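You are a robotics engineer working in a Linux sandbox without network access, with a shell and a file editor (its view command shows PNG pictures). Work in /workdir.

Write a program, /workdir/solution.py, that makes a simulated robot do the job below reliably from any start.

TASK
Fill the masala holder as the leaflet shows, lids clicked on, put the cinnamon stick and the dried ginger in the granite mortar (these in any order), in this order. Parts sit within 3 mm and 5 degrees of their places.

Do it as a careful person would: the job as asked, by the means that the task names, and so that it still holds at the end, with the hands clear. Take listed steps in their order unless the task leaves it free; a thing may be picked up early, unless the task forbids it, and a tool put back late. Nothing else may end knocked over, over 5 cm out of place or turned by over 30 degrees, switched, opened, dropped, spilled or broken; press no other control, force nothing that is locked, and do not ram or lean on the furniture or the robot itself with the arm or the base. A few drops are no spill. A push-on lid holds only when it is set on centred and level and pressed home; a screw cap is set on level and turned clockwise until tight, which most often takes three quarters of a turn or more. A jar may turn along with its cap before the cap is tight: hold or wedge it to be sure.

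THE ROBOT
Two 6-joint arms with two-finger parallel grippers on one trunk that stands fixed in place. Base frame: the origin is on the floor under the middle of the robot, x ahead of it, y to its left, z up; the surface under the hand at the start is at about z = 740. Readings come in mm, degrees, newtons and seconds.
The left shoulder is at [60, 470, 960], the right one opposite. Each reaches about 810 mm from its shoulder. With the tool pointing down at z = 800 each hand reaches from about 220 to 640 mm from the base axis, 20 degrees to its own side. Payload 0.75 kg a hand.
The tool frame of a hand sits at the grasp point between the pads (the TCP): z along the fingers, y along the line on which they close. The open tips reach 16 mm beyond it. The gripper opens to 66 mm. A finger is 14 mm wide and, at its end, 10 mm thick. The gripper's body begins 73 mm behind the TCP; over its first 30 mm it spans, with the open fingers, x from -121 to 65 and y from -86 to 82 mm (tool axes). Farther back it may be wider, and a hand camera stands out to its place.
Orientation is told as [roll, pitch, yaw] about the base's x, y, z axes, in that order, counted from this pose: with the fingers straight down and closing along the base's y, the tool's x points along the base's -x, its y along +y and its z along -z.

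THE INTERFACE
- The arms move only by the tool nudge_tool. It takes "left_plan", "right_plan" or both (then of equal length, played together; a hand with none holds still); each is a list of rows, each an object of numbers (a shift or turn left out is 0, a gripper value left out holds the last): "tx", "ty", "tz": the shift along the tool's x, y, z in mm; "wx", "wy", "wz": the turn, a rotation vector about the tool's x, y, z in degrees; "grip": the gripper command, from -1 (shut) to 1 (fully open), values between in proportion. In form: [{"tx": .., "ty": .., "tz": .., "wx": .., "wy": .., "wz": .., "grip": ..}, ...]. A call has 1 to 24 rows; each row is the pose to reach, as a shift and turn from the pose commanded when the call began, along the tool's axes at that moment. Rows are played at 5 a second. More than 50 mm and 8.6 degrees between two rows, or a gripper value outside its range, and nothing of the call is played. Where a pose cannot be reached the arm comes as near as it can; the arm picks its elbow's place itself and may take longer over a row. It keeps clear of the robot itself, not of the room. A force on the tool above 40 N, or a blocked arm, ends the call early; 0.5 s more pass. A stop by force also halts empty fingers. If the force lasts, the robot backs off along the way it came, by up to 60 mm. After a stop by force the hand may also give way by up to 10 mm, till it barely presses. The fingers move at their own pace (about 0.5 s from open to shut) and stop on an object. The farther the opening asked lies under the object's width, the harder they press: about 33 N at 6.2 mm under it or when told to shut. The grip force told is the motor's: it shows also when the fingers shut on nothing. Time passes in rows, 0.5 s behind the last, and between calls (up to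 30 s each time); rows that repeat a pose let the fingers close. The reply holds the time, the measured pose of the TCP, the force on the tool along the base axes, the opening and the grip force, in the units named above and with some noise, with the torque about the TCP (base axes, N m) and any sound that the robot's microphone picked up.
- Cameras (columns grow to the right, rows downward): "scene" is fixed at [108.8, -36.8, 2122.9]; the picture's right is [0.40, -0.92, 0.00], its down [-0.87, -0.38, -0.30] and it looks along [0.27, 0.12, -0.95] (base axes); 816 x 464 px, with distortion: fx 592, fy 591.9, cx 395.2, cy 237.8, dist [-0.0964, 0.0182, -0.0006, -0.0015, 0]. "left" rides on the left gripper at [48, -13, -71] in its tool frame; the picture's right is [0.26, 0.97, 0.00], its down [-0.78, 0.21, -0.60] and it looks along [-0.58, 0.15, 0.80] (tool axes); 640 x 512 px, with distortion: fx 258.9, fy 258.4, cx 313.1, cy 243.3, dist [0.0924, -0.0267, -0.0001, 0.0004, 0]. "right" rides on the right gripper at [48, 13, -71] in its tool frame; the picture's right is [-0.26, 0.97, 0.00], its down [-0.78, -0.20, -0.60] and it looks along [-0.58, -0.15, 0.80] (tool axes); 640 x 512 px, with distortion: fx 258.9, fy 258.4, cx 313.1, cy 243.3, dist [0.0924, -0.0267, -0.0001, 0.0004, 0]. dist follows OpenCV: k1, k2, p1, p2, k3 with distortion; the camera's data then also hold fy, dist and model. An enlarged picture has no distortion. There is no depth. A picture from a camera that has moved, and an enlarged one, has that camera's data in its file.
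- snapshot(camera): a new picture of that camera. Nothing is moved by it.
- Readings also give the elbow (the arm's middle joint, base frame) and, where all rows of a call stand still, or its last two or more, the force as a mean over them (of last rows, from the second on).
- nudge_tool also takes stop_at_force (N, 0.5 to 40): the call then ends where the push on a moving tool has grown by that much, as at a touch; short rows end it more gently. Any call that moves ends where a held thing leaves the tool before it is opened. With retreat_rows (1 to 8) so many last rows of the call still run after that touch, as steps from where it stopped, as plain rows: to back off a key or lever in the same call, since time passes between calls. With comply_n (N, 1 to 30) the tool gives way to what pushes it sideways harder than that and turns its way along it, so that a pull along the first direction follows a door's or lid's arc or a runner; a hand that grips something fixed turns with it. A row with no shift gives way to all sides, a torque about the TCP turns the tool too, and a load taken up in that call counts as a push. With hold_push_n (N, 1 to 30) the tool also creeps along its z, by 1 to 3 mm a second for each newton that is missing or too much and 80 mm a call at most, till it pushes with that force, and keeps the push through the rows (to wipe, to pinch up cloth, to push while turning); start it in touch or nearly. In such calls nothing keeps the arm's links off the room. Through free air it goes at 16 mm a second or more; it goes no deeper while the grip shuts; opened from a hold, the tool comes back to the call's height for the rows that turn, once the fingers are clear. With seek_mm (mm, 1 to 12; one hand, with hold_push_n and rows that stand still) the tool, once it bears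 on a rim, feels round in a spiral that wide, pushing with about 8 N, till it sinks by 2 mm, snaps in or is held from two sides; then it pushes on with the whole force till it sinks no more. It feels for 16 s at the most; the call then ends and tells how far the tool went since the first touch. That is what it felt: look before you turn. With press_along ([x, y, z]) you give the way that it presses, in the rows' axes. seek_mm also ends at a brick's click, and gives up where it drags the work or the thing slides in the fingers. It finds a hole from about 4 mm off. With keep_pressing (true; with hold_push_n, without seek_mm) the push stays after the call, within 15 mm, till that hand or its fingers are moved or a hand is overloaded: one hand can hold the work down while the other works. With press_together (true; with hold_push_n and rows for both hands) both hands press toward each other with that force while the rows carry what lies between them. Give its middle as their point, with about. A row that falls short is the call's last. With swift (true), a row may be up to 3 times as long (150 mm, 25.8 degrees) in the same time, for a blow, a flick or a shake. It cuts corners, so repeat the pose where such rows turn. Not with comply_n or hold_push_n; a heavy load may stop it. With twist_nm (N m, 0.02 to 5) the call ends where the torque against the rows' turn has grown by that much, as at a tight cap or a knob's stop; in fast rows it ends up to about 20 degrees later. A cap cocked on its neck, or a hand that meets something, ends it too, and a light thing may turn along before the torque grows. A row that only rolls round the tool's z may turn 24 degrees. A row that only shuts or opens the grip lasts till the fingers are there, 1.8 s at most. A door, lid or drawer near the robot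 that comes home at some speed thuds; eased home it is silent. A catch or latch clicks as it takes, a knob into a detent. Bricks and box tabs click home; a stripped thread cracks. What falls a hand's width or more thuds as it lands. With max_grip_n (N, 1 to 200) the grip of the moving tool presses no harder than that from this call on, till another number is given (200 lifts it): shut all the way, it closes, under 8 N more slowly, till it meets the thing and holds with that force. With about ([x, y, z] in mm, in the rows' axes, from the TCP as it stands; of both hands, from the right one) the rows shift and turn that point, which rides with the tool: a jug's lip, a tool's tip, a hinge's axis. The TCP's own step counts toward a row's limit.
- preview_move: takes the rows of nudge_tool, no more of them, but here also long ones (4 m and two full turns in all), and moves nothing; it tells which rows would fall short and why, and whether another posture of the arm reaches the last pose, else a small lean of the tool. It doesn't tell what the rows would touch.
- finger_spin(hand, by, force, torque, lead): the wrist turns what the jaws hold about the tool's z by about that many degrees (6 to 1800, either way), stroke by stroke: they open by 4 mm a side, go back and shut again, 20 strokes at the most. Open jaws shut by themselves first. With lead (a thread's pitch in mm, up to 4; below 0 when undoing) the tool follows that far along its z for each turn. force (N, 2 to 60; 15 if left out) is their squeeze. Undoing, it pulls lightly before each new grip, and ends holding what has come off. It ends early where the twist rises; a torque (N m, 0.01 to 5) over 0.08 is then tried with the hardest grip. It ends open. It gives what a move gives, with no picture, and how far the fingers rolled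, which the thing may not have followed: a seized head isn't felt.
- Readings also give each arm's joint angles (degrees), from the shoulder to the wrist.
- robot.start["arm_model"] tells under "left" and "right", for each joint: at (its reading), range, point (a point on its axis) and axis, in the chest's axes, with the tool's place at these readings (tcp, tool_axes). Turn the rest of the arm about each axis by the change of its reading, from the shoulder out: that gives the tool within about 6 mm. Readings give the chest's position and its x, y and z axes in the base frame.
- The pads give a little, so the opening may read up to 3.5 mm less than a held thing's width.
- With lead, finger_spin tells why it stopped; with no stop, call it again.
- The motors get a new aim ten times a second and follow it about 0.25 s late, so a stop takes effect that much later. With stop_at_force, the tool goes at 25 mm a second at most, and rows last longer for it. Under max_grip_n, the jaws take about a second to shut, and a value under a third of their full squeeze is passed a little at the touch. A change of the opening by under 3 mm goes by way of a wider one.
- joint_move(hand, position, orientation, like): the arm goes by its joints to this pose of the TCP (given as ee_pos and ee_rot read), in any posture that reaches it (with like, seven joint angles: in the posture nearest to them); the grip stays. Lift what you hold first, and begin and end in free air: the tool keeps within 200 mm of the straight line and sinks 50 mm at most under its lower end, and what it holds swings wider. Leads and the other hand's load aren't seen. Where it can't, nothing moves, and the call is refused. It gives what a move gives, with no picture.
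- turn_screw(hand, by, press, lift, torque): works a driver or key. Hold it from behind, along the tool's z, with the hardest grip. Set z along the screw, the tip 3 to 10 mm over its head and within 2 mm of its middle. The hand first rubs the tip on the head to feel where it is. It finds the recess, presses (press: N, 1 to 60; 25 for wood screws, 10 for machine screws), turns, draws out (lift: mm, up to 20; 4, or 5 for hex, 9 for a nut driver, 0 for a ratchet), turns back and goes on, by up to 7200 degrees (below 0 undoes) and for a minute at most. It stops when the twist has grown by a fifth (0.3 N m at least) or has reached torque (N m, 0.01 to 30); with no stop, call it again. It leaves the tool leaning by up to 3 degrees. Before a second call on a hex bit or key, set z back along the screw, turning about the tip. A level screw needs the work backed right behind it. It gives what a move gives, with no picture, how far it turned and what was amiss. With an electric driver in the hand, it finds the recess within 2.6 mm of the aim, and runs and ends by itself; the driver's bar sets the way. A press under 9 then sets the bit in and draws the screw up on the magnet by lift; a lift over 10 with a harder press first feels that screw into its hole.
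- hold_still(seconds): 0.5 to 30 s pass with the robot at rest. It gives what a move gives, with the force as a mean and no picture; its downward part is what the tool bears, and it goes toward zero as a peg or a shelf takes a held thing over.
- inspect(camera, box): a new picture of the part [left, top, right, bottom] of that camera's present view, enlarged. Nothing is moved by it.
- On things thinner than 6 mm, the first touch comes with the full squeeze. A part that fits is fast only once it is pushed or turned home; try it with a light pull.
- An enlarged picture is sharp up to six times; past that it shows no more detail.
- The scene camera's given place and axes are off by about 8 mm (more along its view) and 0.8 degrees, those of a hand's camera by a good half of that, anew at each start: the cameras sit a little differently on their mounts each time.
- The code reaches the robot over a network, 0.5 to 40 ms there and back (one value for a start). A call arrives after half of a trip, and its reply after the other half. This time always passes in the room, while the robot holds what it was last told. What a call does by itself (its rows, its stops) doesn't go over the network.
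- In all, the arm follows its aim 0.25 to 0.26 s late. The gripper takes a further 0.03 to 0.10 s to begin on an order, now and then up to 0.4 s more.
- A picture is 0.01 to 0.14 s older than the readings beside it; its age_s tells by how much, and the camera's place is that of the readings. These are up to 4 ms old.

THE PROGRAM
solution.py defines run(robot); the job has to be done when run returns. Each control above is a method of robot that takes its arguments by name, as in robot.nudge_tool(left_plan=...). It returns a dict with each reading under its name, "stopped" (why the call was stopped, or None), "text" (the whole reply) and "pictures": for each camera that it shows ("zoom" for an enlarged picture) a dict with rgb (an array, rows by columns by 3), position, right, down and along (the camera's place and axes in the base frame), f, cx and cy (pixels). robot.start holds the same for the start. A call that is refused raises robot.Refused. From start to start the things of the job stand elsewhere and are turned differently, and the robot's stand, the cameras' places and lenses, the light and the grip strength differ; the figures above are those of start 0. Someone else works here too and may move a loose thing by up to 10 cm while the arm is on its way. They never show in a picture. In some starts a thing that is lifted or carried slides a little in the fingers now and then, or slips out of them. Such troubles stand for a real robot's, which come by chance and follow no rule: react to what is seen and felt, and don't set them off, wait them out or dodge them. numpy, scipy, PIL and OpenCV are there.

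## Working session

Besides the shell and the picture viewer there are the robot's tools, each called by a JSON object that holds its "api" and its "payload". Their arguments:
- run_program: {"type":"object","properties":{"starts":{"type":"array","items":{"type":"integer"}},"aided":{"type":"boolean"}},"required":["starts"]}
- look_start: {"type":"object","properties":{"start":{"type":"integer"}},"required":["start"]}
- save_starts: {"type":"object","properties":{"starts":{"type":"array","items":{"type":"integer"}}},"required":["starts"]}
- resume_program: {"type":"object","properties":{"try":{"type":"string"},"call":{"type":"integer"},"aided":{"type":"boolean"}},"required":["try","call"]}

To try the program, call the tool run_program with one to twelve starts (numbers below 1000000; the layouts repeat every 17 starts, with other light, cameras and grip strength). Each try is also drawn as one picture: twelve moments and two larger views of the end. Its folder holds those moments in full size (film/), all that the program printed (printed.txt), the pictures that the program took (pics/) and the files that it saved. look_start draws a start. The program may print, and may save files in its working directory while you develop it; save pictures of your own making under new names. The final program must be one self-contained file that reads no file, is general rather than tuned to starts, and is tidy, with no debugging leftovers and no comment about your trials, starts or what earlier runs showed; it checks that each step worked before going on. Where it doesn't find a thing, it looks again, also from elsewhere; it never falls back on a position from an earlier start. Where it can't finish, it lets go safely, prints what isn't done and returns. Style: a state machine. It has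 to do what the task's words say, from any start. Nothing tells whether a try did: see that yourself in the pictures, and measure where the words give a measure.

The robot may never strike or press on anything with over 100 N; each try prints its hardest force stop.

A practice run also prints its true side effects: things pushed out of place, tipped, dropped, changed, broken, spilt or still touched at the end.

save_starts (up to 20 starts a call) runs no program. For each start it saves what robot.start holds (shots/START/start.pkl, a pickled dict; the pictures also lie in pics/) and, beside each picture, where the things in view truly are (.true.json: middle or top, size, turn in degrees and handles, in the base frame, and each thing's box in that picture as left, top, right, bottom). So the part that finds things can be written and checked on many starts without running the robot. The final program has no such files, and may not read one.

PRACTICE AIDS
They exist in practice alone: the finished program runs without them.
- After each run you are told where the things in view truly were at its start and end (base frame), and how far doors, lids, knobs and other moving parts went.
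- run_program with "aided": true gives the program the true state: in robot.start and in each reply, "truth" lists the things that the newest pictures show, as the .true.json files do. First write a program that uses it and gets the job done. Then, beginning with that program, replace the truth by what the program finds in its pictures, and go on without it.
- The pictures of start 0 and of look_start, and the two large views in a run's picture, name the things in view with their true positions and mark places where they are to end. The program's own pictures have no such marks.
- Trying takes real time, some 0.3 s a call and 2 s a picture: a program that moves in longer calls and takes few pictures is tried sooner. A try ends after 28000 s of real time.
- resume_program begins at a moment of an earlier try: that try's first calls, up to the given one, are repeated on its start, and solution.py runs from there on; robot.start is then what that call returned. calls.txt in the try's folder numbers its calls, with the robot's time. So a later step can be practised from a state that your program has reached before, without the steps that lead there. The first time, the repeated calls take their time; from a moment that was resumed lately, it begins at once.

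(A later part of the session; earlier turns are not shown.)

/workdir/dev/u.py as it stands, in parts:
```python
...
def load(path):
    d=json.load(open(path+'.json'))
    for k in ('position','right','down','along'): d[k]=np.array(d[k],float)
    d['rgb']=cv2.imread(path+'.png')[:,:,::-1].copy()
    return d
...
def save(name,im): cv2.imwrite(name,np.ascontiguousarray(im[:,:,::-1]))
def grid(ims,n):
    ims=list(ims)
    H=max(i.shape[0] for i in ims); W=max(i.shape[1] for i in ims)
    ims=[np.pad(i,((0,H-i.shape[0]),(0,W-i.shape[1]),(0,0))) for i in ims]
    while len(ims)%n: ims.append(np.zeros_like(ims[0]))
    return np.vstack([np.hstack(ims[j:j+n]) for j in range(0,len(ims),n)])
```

View /tmp/o.png

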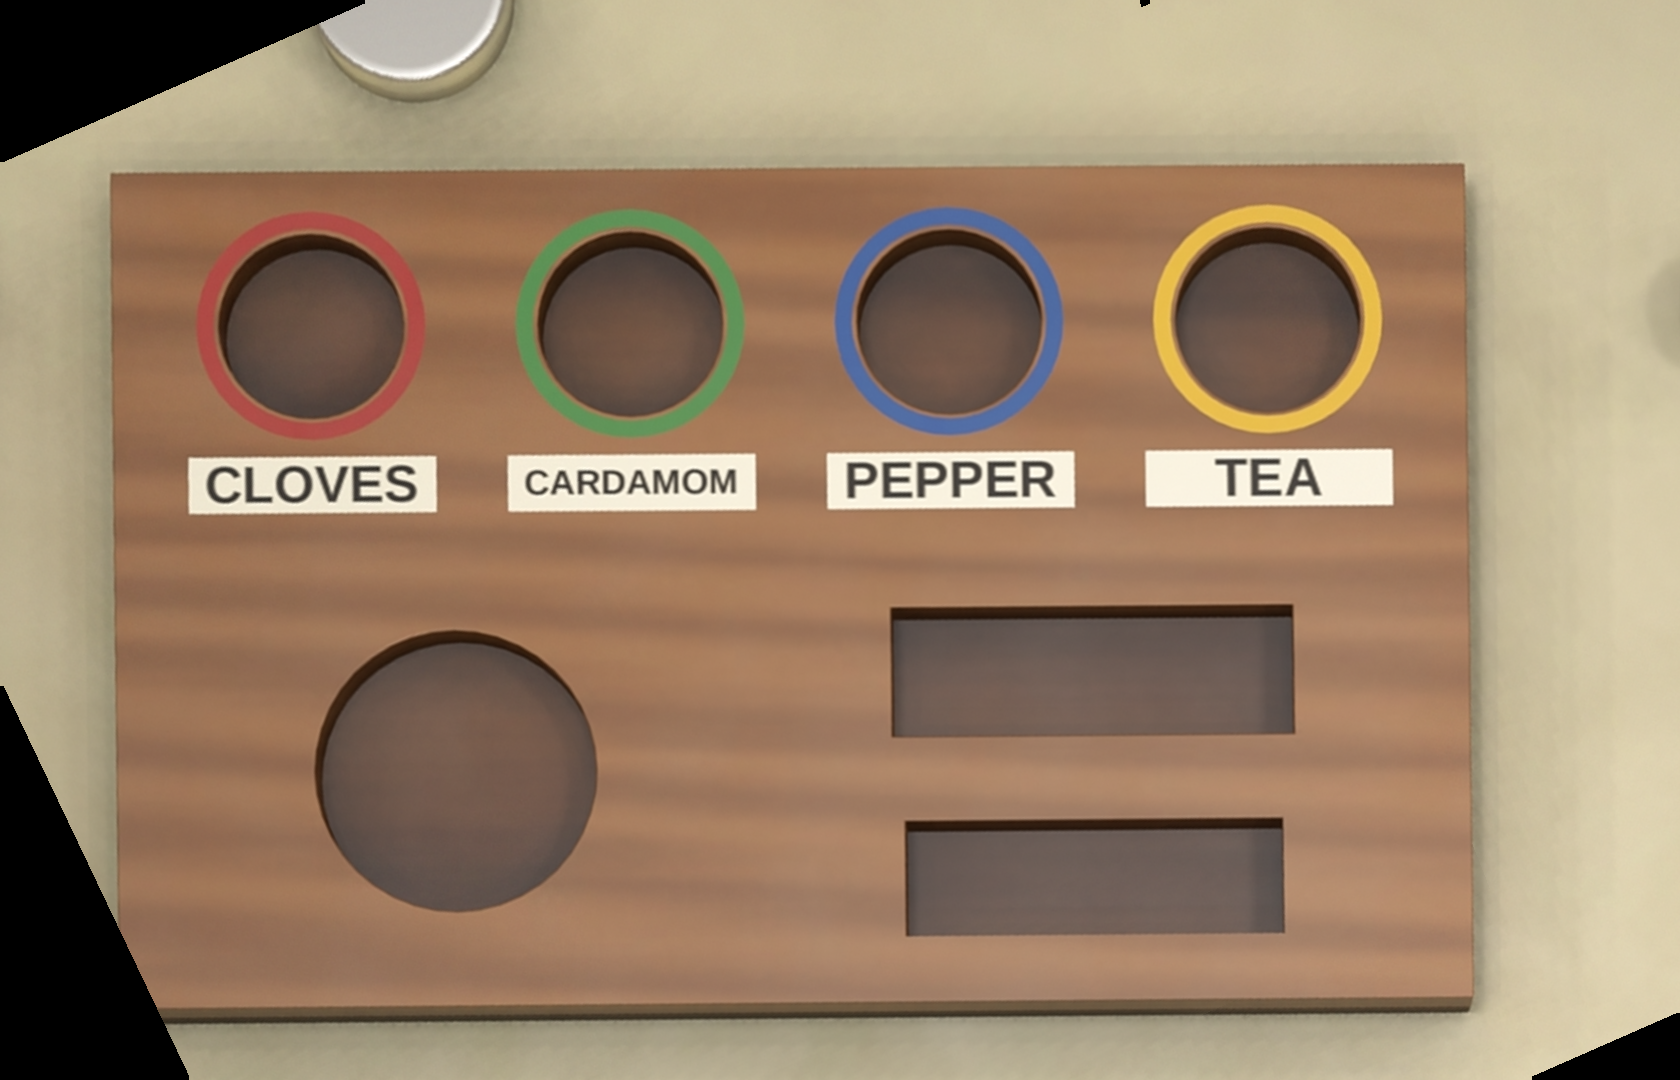

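View /tmp/m.png

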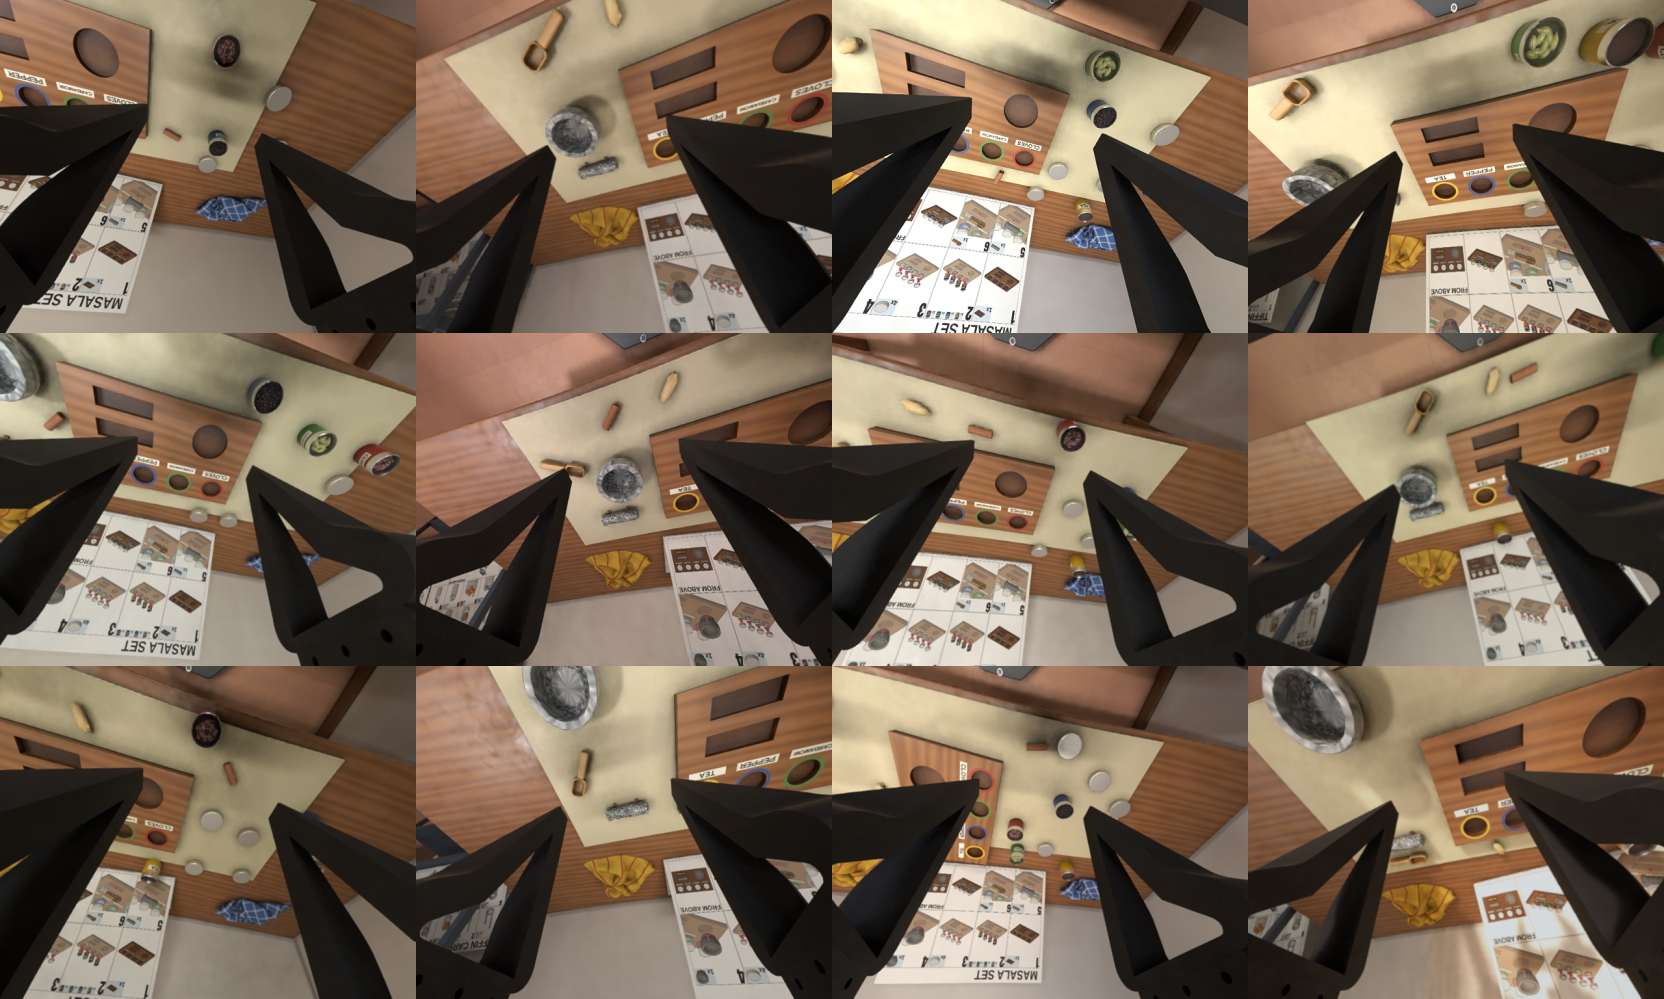

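```bash
cd /workdir
cat > dev/exp_base.py <<'EOF'
import numpy as np, pickle, time
from scipy.spatial.transform import Rotation as Rot
R0=np.diag([-1.,1,-1])
SH={'left':np.array([60.,470,960]),'right':np.array([60.,-470,960])}
SG={'left':np.array([-1,1,1,-1,1,-1.]),'right':np.ones(6)}
def Rz(a): c,s=np.cos(a),np.sin(a); return np.array([[c,-s,0],[s,c,0],[0,0,1]])
def Ry(a): c,s=np.cos(a),np.sin(a); return np.array([[c,0,s],[0,1,0],[-s,0,c]])
def fk(h,q):
    A=Rz(q[0]); e=SH[h]+A@Ry(q[1])@[60,0,300.]; B=A@Ry(q[1]+q[2]); w=e+300*B[:,2]
    R=B@Rz(q[3])@Ry(q[4])@Rz(q[5]); return w+200*R[:,2],R
def ik(h,p,R):
    w=p-200*R[:,2]-SH[h]; q1=np.arctan2(w[1],w[0]); d=np.linalg.norm(w); L=np.hypot(60,300); off=np.arctan2(60,300)
    c=(d*d-L*L-9e4)/(2*L*300)
    if abs(c)>1: return None
    g=np.arccos(c); a=np.arctan2(np.hypot(w[0],w[1]),w[2])-np.arctan2(300*np.sin(g),L+300*np.cos(g))
    q2=a-off; q3=g+off; M=(Rz(q1)@Ry(q2+q3)).T@R
    return np.array([q1,q2,q3,np.arctan2(M[1,2],M[0,2]),np.arccos(M[2,2]),np.arctan2(M[2,1],-M[2,0])])
def pose(r,h):
    return np.array(r[h+'_ee_pos'],float), Rot.from_euler('xyz',r[h+'_ee_rot'],degrees=True).as_matrix()@R0
def joints(r,h): return np.radians(np.delete(r[h+'_joint angles'],2))*SG[h]
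def tool(az,tilt,roll=0): return Rz(np.radians(az))@Ry(np.radians(180-tilt))@Rz(np.radians(roll))
def row(c,p,R):
    d=c[1].T@(p-c[0]); w=Rot.from_matrix(c[1].T@R).as_rotvec(degrees=True)
    return dict(zip(('tx','ty','tz','wx','wy','wz'),map(float,[*d,*w])))
class Rig:
    def __init__(s,robot):
        s.robot=robot; s.r=robot.start; s.cmd={h:pose(s.r,h) for h in SH}; s.log=[]
    def play(s,h,poses,grip=None,tag='',**k):
        for i in range(0,len(poses),24):
            ch=poses[i:i+24]
            rows=[row(s.cmd[h],*x) for x in ch]
            if grip is not None: rows[0]['grip']=grip
            s.r=s.robot.nudge_tool(**{h+'_plan':rows},**k)
            s.cmd[h]=ch[-1]
            s.log.append(dict(h=h,tag=tag,cmd=ch[-1],r={a:b for a,b in s.r.items() if a not in('text','pictures')}))
            if s.r['stopped']: print('STOP',s.r['stopped'])
        return s.r
    def go(s,h,p,R,hold=0,step=40,**k):
        p0,Q=s.cmd[h]; p=np.array(p,float); w=Rot.from_matrix(Q.T@R).as_rotvec()
        n=max(1,int(np.ceil(max(np.linalg.norm(p-p0)/step,np.degrees(np.linalg.norm(w))/8))))
        return s.play(h,[(p0+(p-p0)*i/n,Q@Rot.from_rotvec(w*i/n).as_matrix()) for i in list(range(1,n+1))+[n]*hold],**k)
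    def snap(s,cam,tag=''):
        p=s.robot.snapshot(camera=cam)['pictures'][cam]
        s.log.append(dict(pic={k:v for k,v in p.items() if k!='rgb'},cam=cam,tag=tag,n=len(s.log)))
        return p
    def dump(s): pickle.dump(s.log,open('log.pkl','wb'))
EOF
cat dev/exp_base.py - > solution.py <<'EOF'
def run(robot):
    import os; print(os.getcwd(), os.path.exists('/workdir/dev/u.py'), os.cpu_count())
    g=Rig(robot); rng=np.random.default_rng(0)
    T={t['name']:t for t in robot.start['truth']['things']} if isinstance(robot.start['truth'],dict) else {t['name']:t for t in robot.start['truth']}
    c=np.array(T['teak masala holder']['centre']); t0=time.time(); tp=0
    park={'left':[300,650,1050],'right':[300,-650,1050]}
    for h in SH: g.go(h,park[h],R0)
    g.snap('scene')
    for h in SH:
        n=0
        while n<22:
            p=c+[rng.uniform(-130,60),rng.uniform(-150,150),rng.uniform(95,170)]
            d=p-SH[h]; az=np.degrees(np.arctan2(d[1],d[0])); tilt=rng.uniform(0,42)
            roll=rng.uniform(-60,60) if tilt<18 else rng.uniform(-5,5)
            R=tool(az+rng.uniform(-25,25),tilt,roll)
            if np.linalg.norm(p-200*R[:,2]-SH[h])>597: continue
            if R[0,0]>-0.3: continue
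            g.go(h,p,R,hold=1); n+=1
            t=time.time(); g.snap(h); tp+=time.time()-t
        g.go(h,g.cmd[h][0]+[-60,0,60],g.cmd[h][1])
        g.go(h,park[h],R0)
    print('real',time.time()-t0,'pics',tp)
    g.dump()
EOF
```

```text
(no output)
```

{"api": "run_program", "payload": {"starts": [0,1,5,17], "aided": true}}

```text
start 0: the program ran to its end; ended at 95 s after 95 calls; force stops 0; side effects: none; picture: runs/004_start0/film.png
truly, at the start (base frame, mm): teak masala holder middle [499.0, 66.0, 756.0], turned -90.0 degrees; clove tin middle [389.0, 362.0, 772.0], turned -88.0 degrees; cardamom tin middle [310.0, 316.0, 772.0], turned 137.0 degrees; pepper tin middle [567.0, 404.0, 772.0], turned -119.0 degrees; tea leaf tin middle [318.0, 58.0, 772.0], turned -107.0 degrees; granite mortar middle [452.0, -243.0, 773.0], turned 107.0 degrees; granite pestle middle [571.0, -214.0, 760.0], turned -90.0 degrees; wooden scoop middle [321.0, -157.0, 755.0], turned -95.0 degrees; steel tin lid middle [654.0, 162.0, 753.0], turned 120.0 degrees; steel tin lid middle [444.0, 501.0, 751.0], turned -99.0 degrees; steel tin lid middle [652.0, 403.0, 753.0], turned 110.0 degrees; steel tin lid middle [558.0, 564.0, 747.0], turned -8.0 degrees; cinnamon stick middle [584.0, 295.0, 754.0], turned 70.0 degrees; dried ginger middle [335.0, 166.0, 754.0], turned -42.0 degrees; cream work board middle [484.0, 66.0, 745.0], turned -90.0 degrees
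truly, at the end (base frame, mm): teak masala holder middle [499.0, 66.0, 756.0], turned -90.0 degrees; clove tin middle [389.0, 362.0, 772.0], turned -88.0 degrees; cardamom tin middle [310.0, 316.0, 772.0], turned 137.0 degrees; pepper tin middle [567.0, 404.0, 772.0], turned -119.0 degrees; tea leaf tin middle [318.0, 58.0, 772.0], turned -107.0 degrees; granite mortar middle [452.0, -243.0, 773.0], turned 107.0 degrees; granite pestle middle [571.0, -214.0, 760.0], turned -90.0 degrees; wooden scoop middle [321.0, -157.0, 755.0], turned -95.0 degrees; steel tin lid middle [654.0, 162.0, 753.0], turned 120.0 degrees; steel tin lid middle [444.0, 501.0, 751.0], turned -99.0 degrees; steel tin lid middle [652.0, 403.0, 753.0], turned 110.0 degrees; steel tin lid middle [558.0, 564.0, 747.0], turned -8.0 degrees; cinnamon stick middle [584.0, 295.0, 754.0], turned 70.0 degrees; dried ginger middle [335.0, 166.0, 754.0], turned -42.0 degrees
/workdir/runs/004_start0 True 2
real 98.49812412261963 pics 40.80049800872803

start 1: the program ran to its end; ended at 95 s after 95 calls; force stops 1, the hardest at 40 N; side effects: none; picture: runs/004_start1/film.png
truly, at the start (base frame, mm): teak masala holder middle [497.0, -32.0, 756.0], turned -90.0 degrees; clove tin middle [356.0, 126.0, 772.0], turned 179.0 degrees; cardamom tin middle [346.0, 354.0, 772.0], turned -101.0 degrees; pepper tin middle [449.0, 235.0, 772.0], turned -141.0 degrees; tea leaf tin middle [645.0, 370.0, 772.0], turned -52.0 degrees; granite mortar middle [458.0, -310.0, 773.0], turned -16.0 degrees; granite pestle middle [570.0, -312.0, 760.0], turned -90.0 degrees; wooden scoop middle [325.0, -292.0, 755.0], turned 118.0 degrees; steel tin lid middle [539.0, 358.0, 753.0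], turned 80.0 degrees; steel tin lid middle [721.0, 291.0, 747.0], turned -3.0 degrees; steel tin lid middle [685.0, 120.0, 751.0], turned -29.0 degrees; steel tin lid middle [455.0, 375.0, 753.0], turned -97.0 degrees; cinnamon stick middle [309.0, 268.0, 754.0], turned -96.0 degrees; dried ginger middle [322.0, -185.0, 754.0], turned -2.0 degrees; cream work board middle [482.0, -32.0, 745.0], turned -90.0 degrees
truly, at the end (base frame, mm): teak masala holder middle [497.0, -32.0, 756.0], turned -90.0 degrees; clove tin middle [356.0, 126.0, 772.0], turned 179.0 degrees; cardamom tin middle [346.0, 354.0, 772.0], turned -101.0 degrees; pepper tin middle [449.0, 235.0, 772.0], turned -141.0 degrees; tea leaf tin middle [645.0, 370.0, 772.0], turned -52.0 degrees; granite mortar middle [458.0, -310.0, 773.0], turned -16.0 degrees; granite pestle middle [570.0, -312.0, 760.0], turned -90.0 degrees; wooden scoop middle [325.0, -292.0, 755.0], turned 118.0 degrees; steel tin lid middle [539.0, 358.0, 753.0], turned 80.0 degrees; steel tin lid middle [721.0, 291.0, 747.0], turned -3.0 degrees; steel tin lid middle [685.0, 120.0, 751.0], turned -29.0 degrees; steel tin lid middle [455.0, 375.0, 753.0], turned -97.0 degrees; cinnamon stick middle [309.0, 268.0, 754.0], turned -96.0 degrees; dried ginger middle [322.0, -185.0, 754.0], turned -2.0 degrees; yellow napkin middle [825.0, -389.0, 754.0]
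/workdir/runs/004_start1 True 2
STOP stopped in row 12 (left hand): the force on the tool passed its limit at 40 N (the readings are from after the stop); the commanded pose is now the measured one
real 99.5348424911499 pics 40.65494775772095

start 5: the program ran to its end; ended at 97 s after 95 calls; force stops 0; side effects: none; picture: runs/004_start5/film.png
truly, at the start (base frame, mm): teak masala holder middle [497.0, 68.0, 756.0], turned -90.0 degrees; clove tin middle [572.0, 501.0, 770.0], turned 171.0 degrees; cardamom tin middle [335.0, 298.0, 772.0], turned 130.0 degrees; pepper tin middle [625.0, 296.0, 772.0], turned -132.0 degrees; tea leaf tin middle [344.0, 214.0, 772.0], turned 3.0 degrees; granite mortar middle [452.0, -177.0, 773.0], turned 90.0 degrees; granite pestle middle [570.0, -212.0, 760.0], turned -90.0 degrees; wooden scoop middle [406.0, -286.0, 755.0], turned -118.0 degrees; steel tin lid middle [721.0, 365.0, 747.0], turned -57.0 degrees; steel tin lid middle [612.0, 405.0, 753.0], turned 117.0 degrees; steel tin lid middle [507.0, 507.0, 751.0], turned -178.0 degrees; steel tin lid middle [376.0, 449.0, 753.0], turned -95.0 degrees; cinnamon stick middle [341.0, -161.0, 754.0], turned -45.0 degrees; dried ginger middle [328.0, -60.0, 754.0], turned 140.0 degrees; cream work board middle [482.0, 68.0, 745.0], turned -90.0 degrees
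truly, at the end (base frame, mm): teak masala holder middle [497.0, 68.0, 756.0], turned -90.0 degrees; clove tin middle [572.0, 501.0, 770.0], turned 171.0 degrees; cardamom tin middle [335.0, 298.0, 772.0], turned 130.0 degrees; pepper tin middle [625.0, 296.0, 772.0], turned -132.0 degrees; tea leaf tin middle [344.0, 214.0, 772.0], turned 3.0 degrees; granite mortar middle [452.0, -177.0, 773.0], turned 90.0 degrees; granite pestle middle [570.0, -212.0, 760.0], turned -90.0 degrees; wooden scoop middle [406.0, -286.0, 755.0], turned -118.0 degrees; steel tin lid middle [721.0, 365.0, 747.0], turned -57.0 degrees; steel tin lid middle [612.0, 405.0, 753.0], turned 117.0 degrees; steel tin lid middle [507.0, 507.0, 751.0], turned -178.0 degrees; steel tin lid middle [376.0, 449.0, 753.0], turned -95.0 degrees; cinnamon stick middle [341.0, -161.0, 754.0], turned -45.0 degrees; dried ginger middle [328.0, -60.0, 754.0], turned 140.0 degrees
/workdir/runs/004_start5 True 2
real 101.43866872787476 pics 43.294172286987305

start 17: the program ran to its end; ended at 95 s after 95 calls; force stops 0; side effects: none; picture: runs/004_start17/film.png
truly, at the start (base frame, mm): teak masala holder middle [499.0, 66.0, 756.0], turned -90.0 degrees; clove tin middle [389.0, 362.0, 772.0], turned -88.0 degrees; cardamom tin middle [310.0, 316.0, 772.0], turned 137.0 degrees; pepper tin middle [567.0, 404.0, 772.0], turned -119.0 degrees; tea leaf tin middle [318.0, 58.0, 772.0], turned -107.0 degrees; granite mortar middle [452.0, -243.0, 773.0], turned 107.0 degrees; granite pestle middle [571.0, -214.0, 760.0], turned -90.0 degrees; wooden scoop middle [321.0, -157.0, 755.0], turned -95.0 degrees; steel tin lid middle [654.0, 162.0, 753.0], turned 120.0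 degrees; steel tin lid middle [444.0, 501.0, 751.0], turned -99.0 degrees; steel tin lid middle [652.0, 403.0, 753.0], turned 110.0 degrees; steel tin lid middle [558.0, 564.0, 747.0], turned -8.0 degrees; cinnamon stick middle [584.0, 295.0, 754.0], turned 70.0 degrees; dried ginger middle [335.0, 166.0, 754.0], turned -42.0 degrees; cream work board middle [484.0, 66.0, 745.0], turned -90.0 degrees
truly, at the end (base frame, mm): teak masala holder middle [499.0, 66.0, 756.0], turned -90.0 degrees; clove tin middle [389.0, 362.0, 772.0], turned -88.0 degrees; cardamom tin middle [310.0, 316.0, 772.0], turned 137.0 degrees; pepper tin middle [567.0, 404.0, 772.0], turned -119.0 degrees; tea leaf tin middle [318.0, 58.0, 772.0], turned -107.0 degrees; granite mortar middle [452.0, -243.0, 773.0], turned 107.0 degrees; granite pestle middle [571.0, -214.0, 760.0], turned -90.0 degrees; wooden scoop middle [321.0, -157.0, 755.0], turned -95.0 degrees; steel tin lid middle [654.0, 162.0, 753.0], turned 120.0 degrees; steel tin lid middle [444.0, 501.0, 751.0], turned -99.0 degrees; steel tin lid middle [652.0, 403.0, 753.0], turned 110.0 degrees; steel tin lid middle [558.0, 564.0, 747.0], turned -8.0 degrees; cinnamon stick middle [584.0, 295.0, 754.0], turned 70.0 degrees; dried ginger middle [335.0, 166.0, 754.0], turned -42.0 degrees
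/workdir/runs/004_start17 True 2
real 98.29606580734253 pics 40.93389821052551
```

```bash
cd /workdir; ls runs; ls runs/*start17
```

```text
002_start0
003_start0
004_start0
004_start1
004_start17
004_start5
calls.txt
film
film.png
log.pkl
pics
printed.txt
solution.py
```

```bash
cd /workdir; cat > /tmp/a.py <<'EOF'
import sys; sys.path.insert(0,'/workdir/dev')
from u import *
from exp_base import *
L=pickle.load(open('runs/004_start1/log.pkl','rb'))
for i,e in enumerate(L):
    if 'r' in e and e['r']['stopped']:
        print(i,L[i-2]['cmd'],e['cmd'],{k:v for k,v in e['r'].items() if k.startswith('left')})
fs=sorted(glob.glob('runs/004_start5/pics/0*_left.png'))[1:7]+sorted(glob.glob('runs/004_start0/pics/0*_right.png'))[1:4]
save('/tmp/m.png',grid([cv2.resize(load(f[:-4])['rgb'],None,fx=.8,fy=.8,interpolation=cv2.INTER_AREA) for f in fs],3))
# FK check and lag
for s in (0,5,17):
  L=pickle.load(open(f'runs/004_start{s}/log.pkl','rb'))
  for h in SH:
    E=[];prev=None;D=[];F=[]
    for e in L:
        if e.get('h')==h:
            p,R=pose(e['r'],h); q=ik(h,p,R); E.append(np.degrees(q-joints(e['r'],h)))
            qc=ik(h,*e['cmd'])
            if prev is not None: D.append(np.r_[np.degrees(qc-prev),np.degrees(qc-q)])
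            prev=qc
    D=np.array(D); np.set_printoptions(precision=2,suppress=True,linewidth=150)
    print(s,h,'ik-read',np.mean(E,0),np.std(E,0))
    print('   lag+',[ '%.2f~%.2f'%(D[D[:,j]>4,6+j].mean(),D[D[:,j]>4,6+j].std()) for j in range(6)])
    print('   lag-',[ '%.2f~%.2f'%(D[D[:,j]<-4,6+j].mean(),D[D[:,j]<-4,6+j].std()) for j in range(6)])
EOF
python3 /tmp/a.py
```

```text
1 (array([ 300., -650., 1050.]), array([[-1.00000000e+00, -6.02921005e-17, -1.29706017e-16],
       [ 1.86109533e-16,  1.00000000e+00, -9.88728311e-17],
       [ 5.26783597e-17,  3.19798218e-17, -1.00000000e+00]])) (array([ 300., -650., 1050.]), array([[-1.00000000e+00,  2.21073318e-19, -5.95688899e-19],
       [-2.21073318e-19,  1.00000000e+00, -2.63531529e-19],
       [-5.95688899e-19,  2.63531529e-19, -1.00000000e+00]])) {'left_ee_pos': [302.7, 627.2, 1049.8], 'left_ee_rot': [-3.7, -0.5, 1.2], 'left_wrist_force': [-0.8, -4.6, 1.8], 'left_moment': [0.66, -0.03, 0.09], 'left_gripper_width': 65.9, 'left_finger_force': 0.0, 'left_joint angles': [-35.3, -12.1, 0.0, 105.4, 3.4, 88.5, -34.3], 'left_elbow': [57.7, 466.7, 1264.6]}
0 left ik-read [ 0.01 -0.12  0.13  0.   -0.04 -0.04] [0.03 0.05 0.07 0.08 0.05 0.09]
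   lag+ ['0.14~0.22', '0.23~0.31', '0.60~0.16', '-0.17~0.36', '0.05~0.37', '0.28~0.43']
   lag- ['-0.14~0.11', '-1.38~0.63', '-0.43~0.55', '-0.48~0.60', '-0.41~0.41', '-0.01~0.35']
0 right ik-read [ 0.   -0.15  0.18 -0.01 -0.08  0.03] [0.03 0.05 0.08 0.07 0.07 0.08]
   lag+ ['0.18~0.06', '0.60~0.47', '0.23~0.61', '-0.23~0.54', '0.08~0.36', '0.31~0.19']
   lag- ['-0.02~0.19', '-1.62~0.60', '-0.18~0.70', '-0.22~0.23', '-0.16~0.40', '0.03~0.24']
5 left ik-read [ 0.01 -0.15  0.15 -0.01 -0.05 -0.01] [0.04 0.04 0.07 0.1  0.06 0.11]
   lag+ ['-0.01~0.23', '0.59~0.33', '0.31~0.49', '0.89~0.30', '-0.01~0.35', '-0.11~0.48']
   lag- ['-0.20~0.10', '-1.46~0.55', '-0.33~0.51', '0.15~0.33', '-0.58~0.26', '-0.68~0.33']
5 right ik-read [ 0.01 -0.16  0.2  -0.01 -0.06  0.07] [0.04 0.05 0.09 0.07 0.07 0.06]
   lag+ ['0.08~0.06', '0.37~0.25', '0.41~0.61', '0.04~0.46', '0.07~0.31', '0.22~0.24']
   lag- ['-0.04~0.17', '-1.75~0.68', '-0.16~0.46', '-0.12~0.32', '-0.37~0.13', '-0.18~0.28']
17 left ik-read [-0.   -0.13  0.16  0.01 -0.06 -0.06] [0.04 0.07 0.11 0.1  0.09 0.13]
   lag+ ['0.05~0.23', '0.05~0.41', '0.47~0.29', '0.37~0.33', '-0.14~0.36', '0.01~0.56']
   lag- ['-0.25~0.09', '-1.36~0.60', '-0.13~0.71', '-0.07~0.58', '-0.25~0.29', '-0.30~0.38']
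17 right ik-read [ 0.01 -0.15  0.17 -0.03 -0.06  0.07] [0.03 0.06 0.09 0.05 0.08 0.05]
   lag+ ['0.07~0.09', '0.66~0.36', '0.22~0.44', '-0.14~0.50', '-0.00~0.29', '-0.01~0.26']
   lag- ['0.07~0.41', '-1.56~0.63', '-0.29~0.61', '-0.14~0.21', '-0.41~0.30', '0.01~0.50']
```

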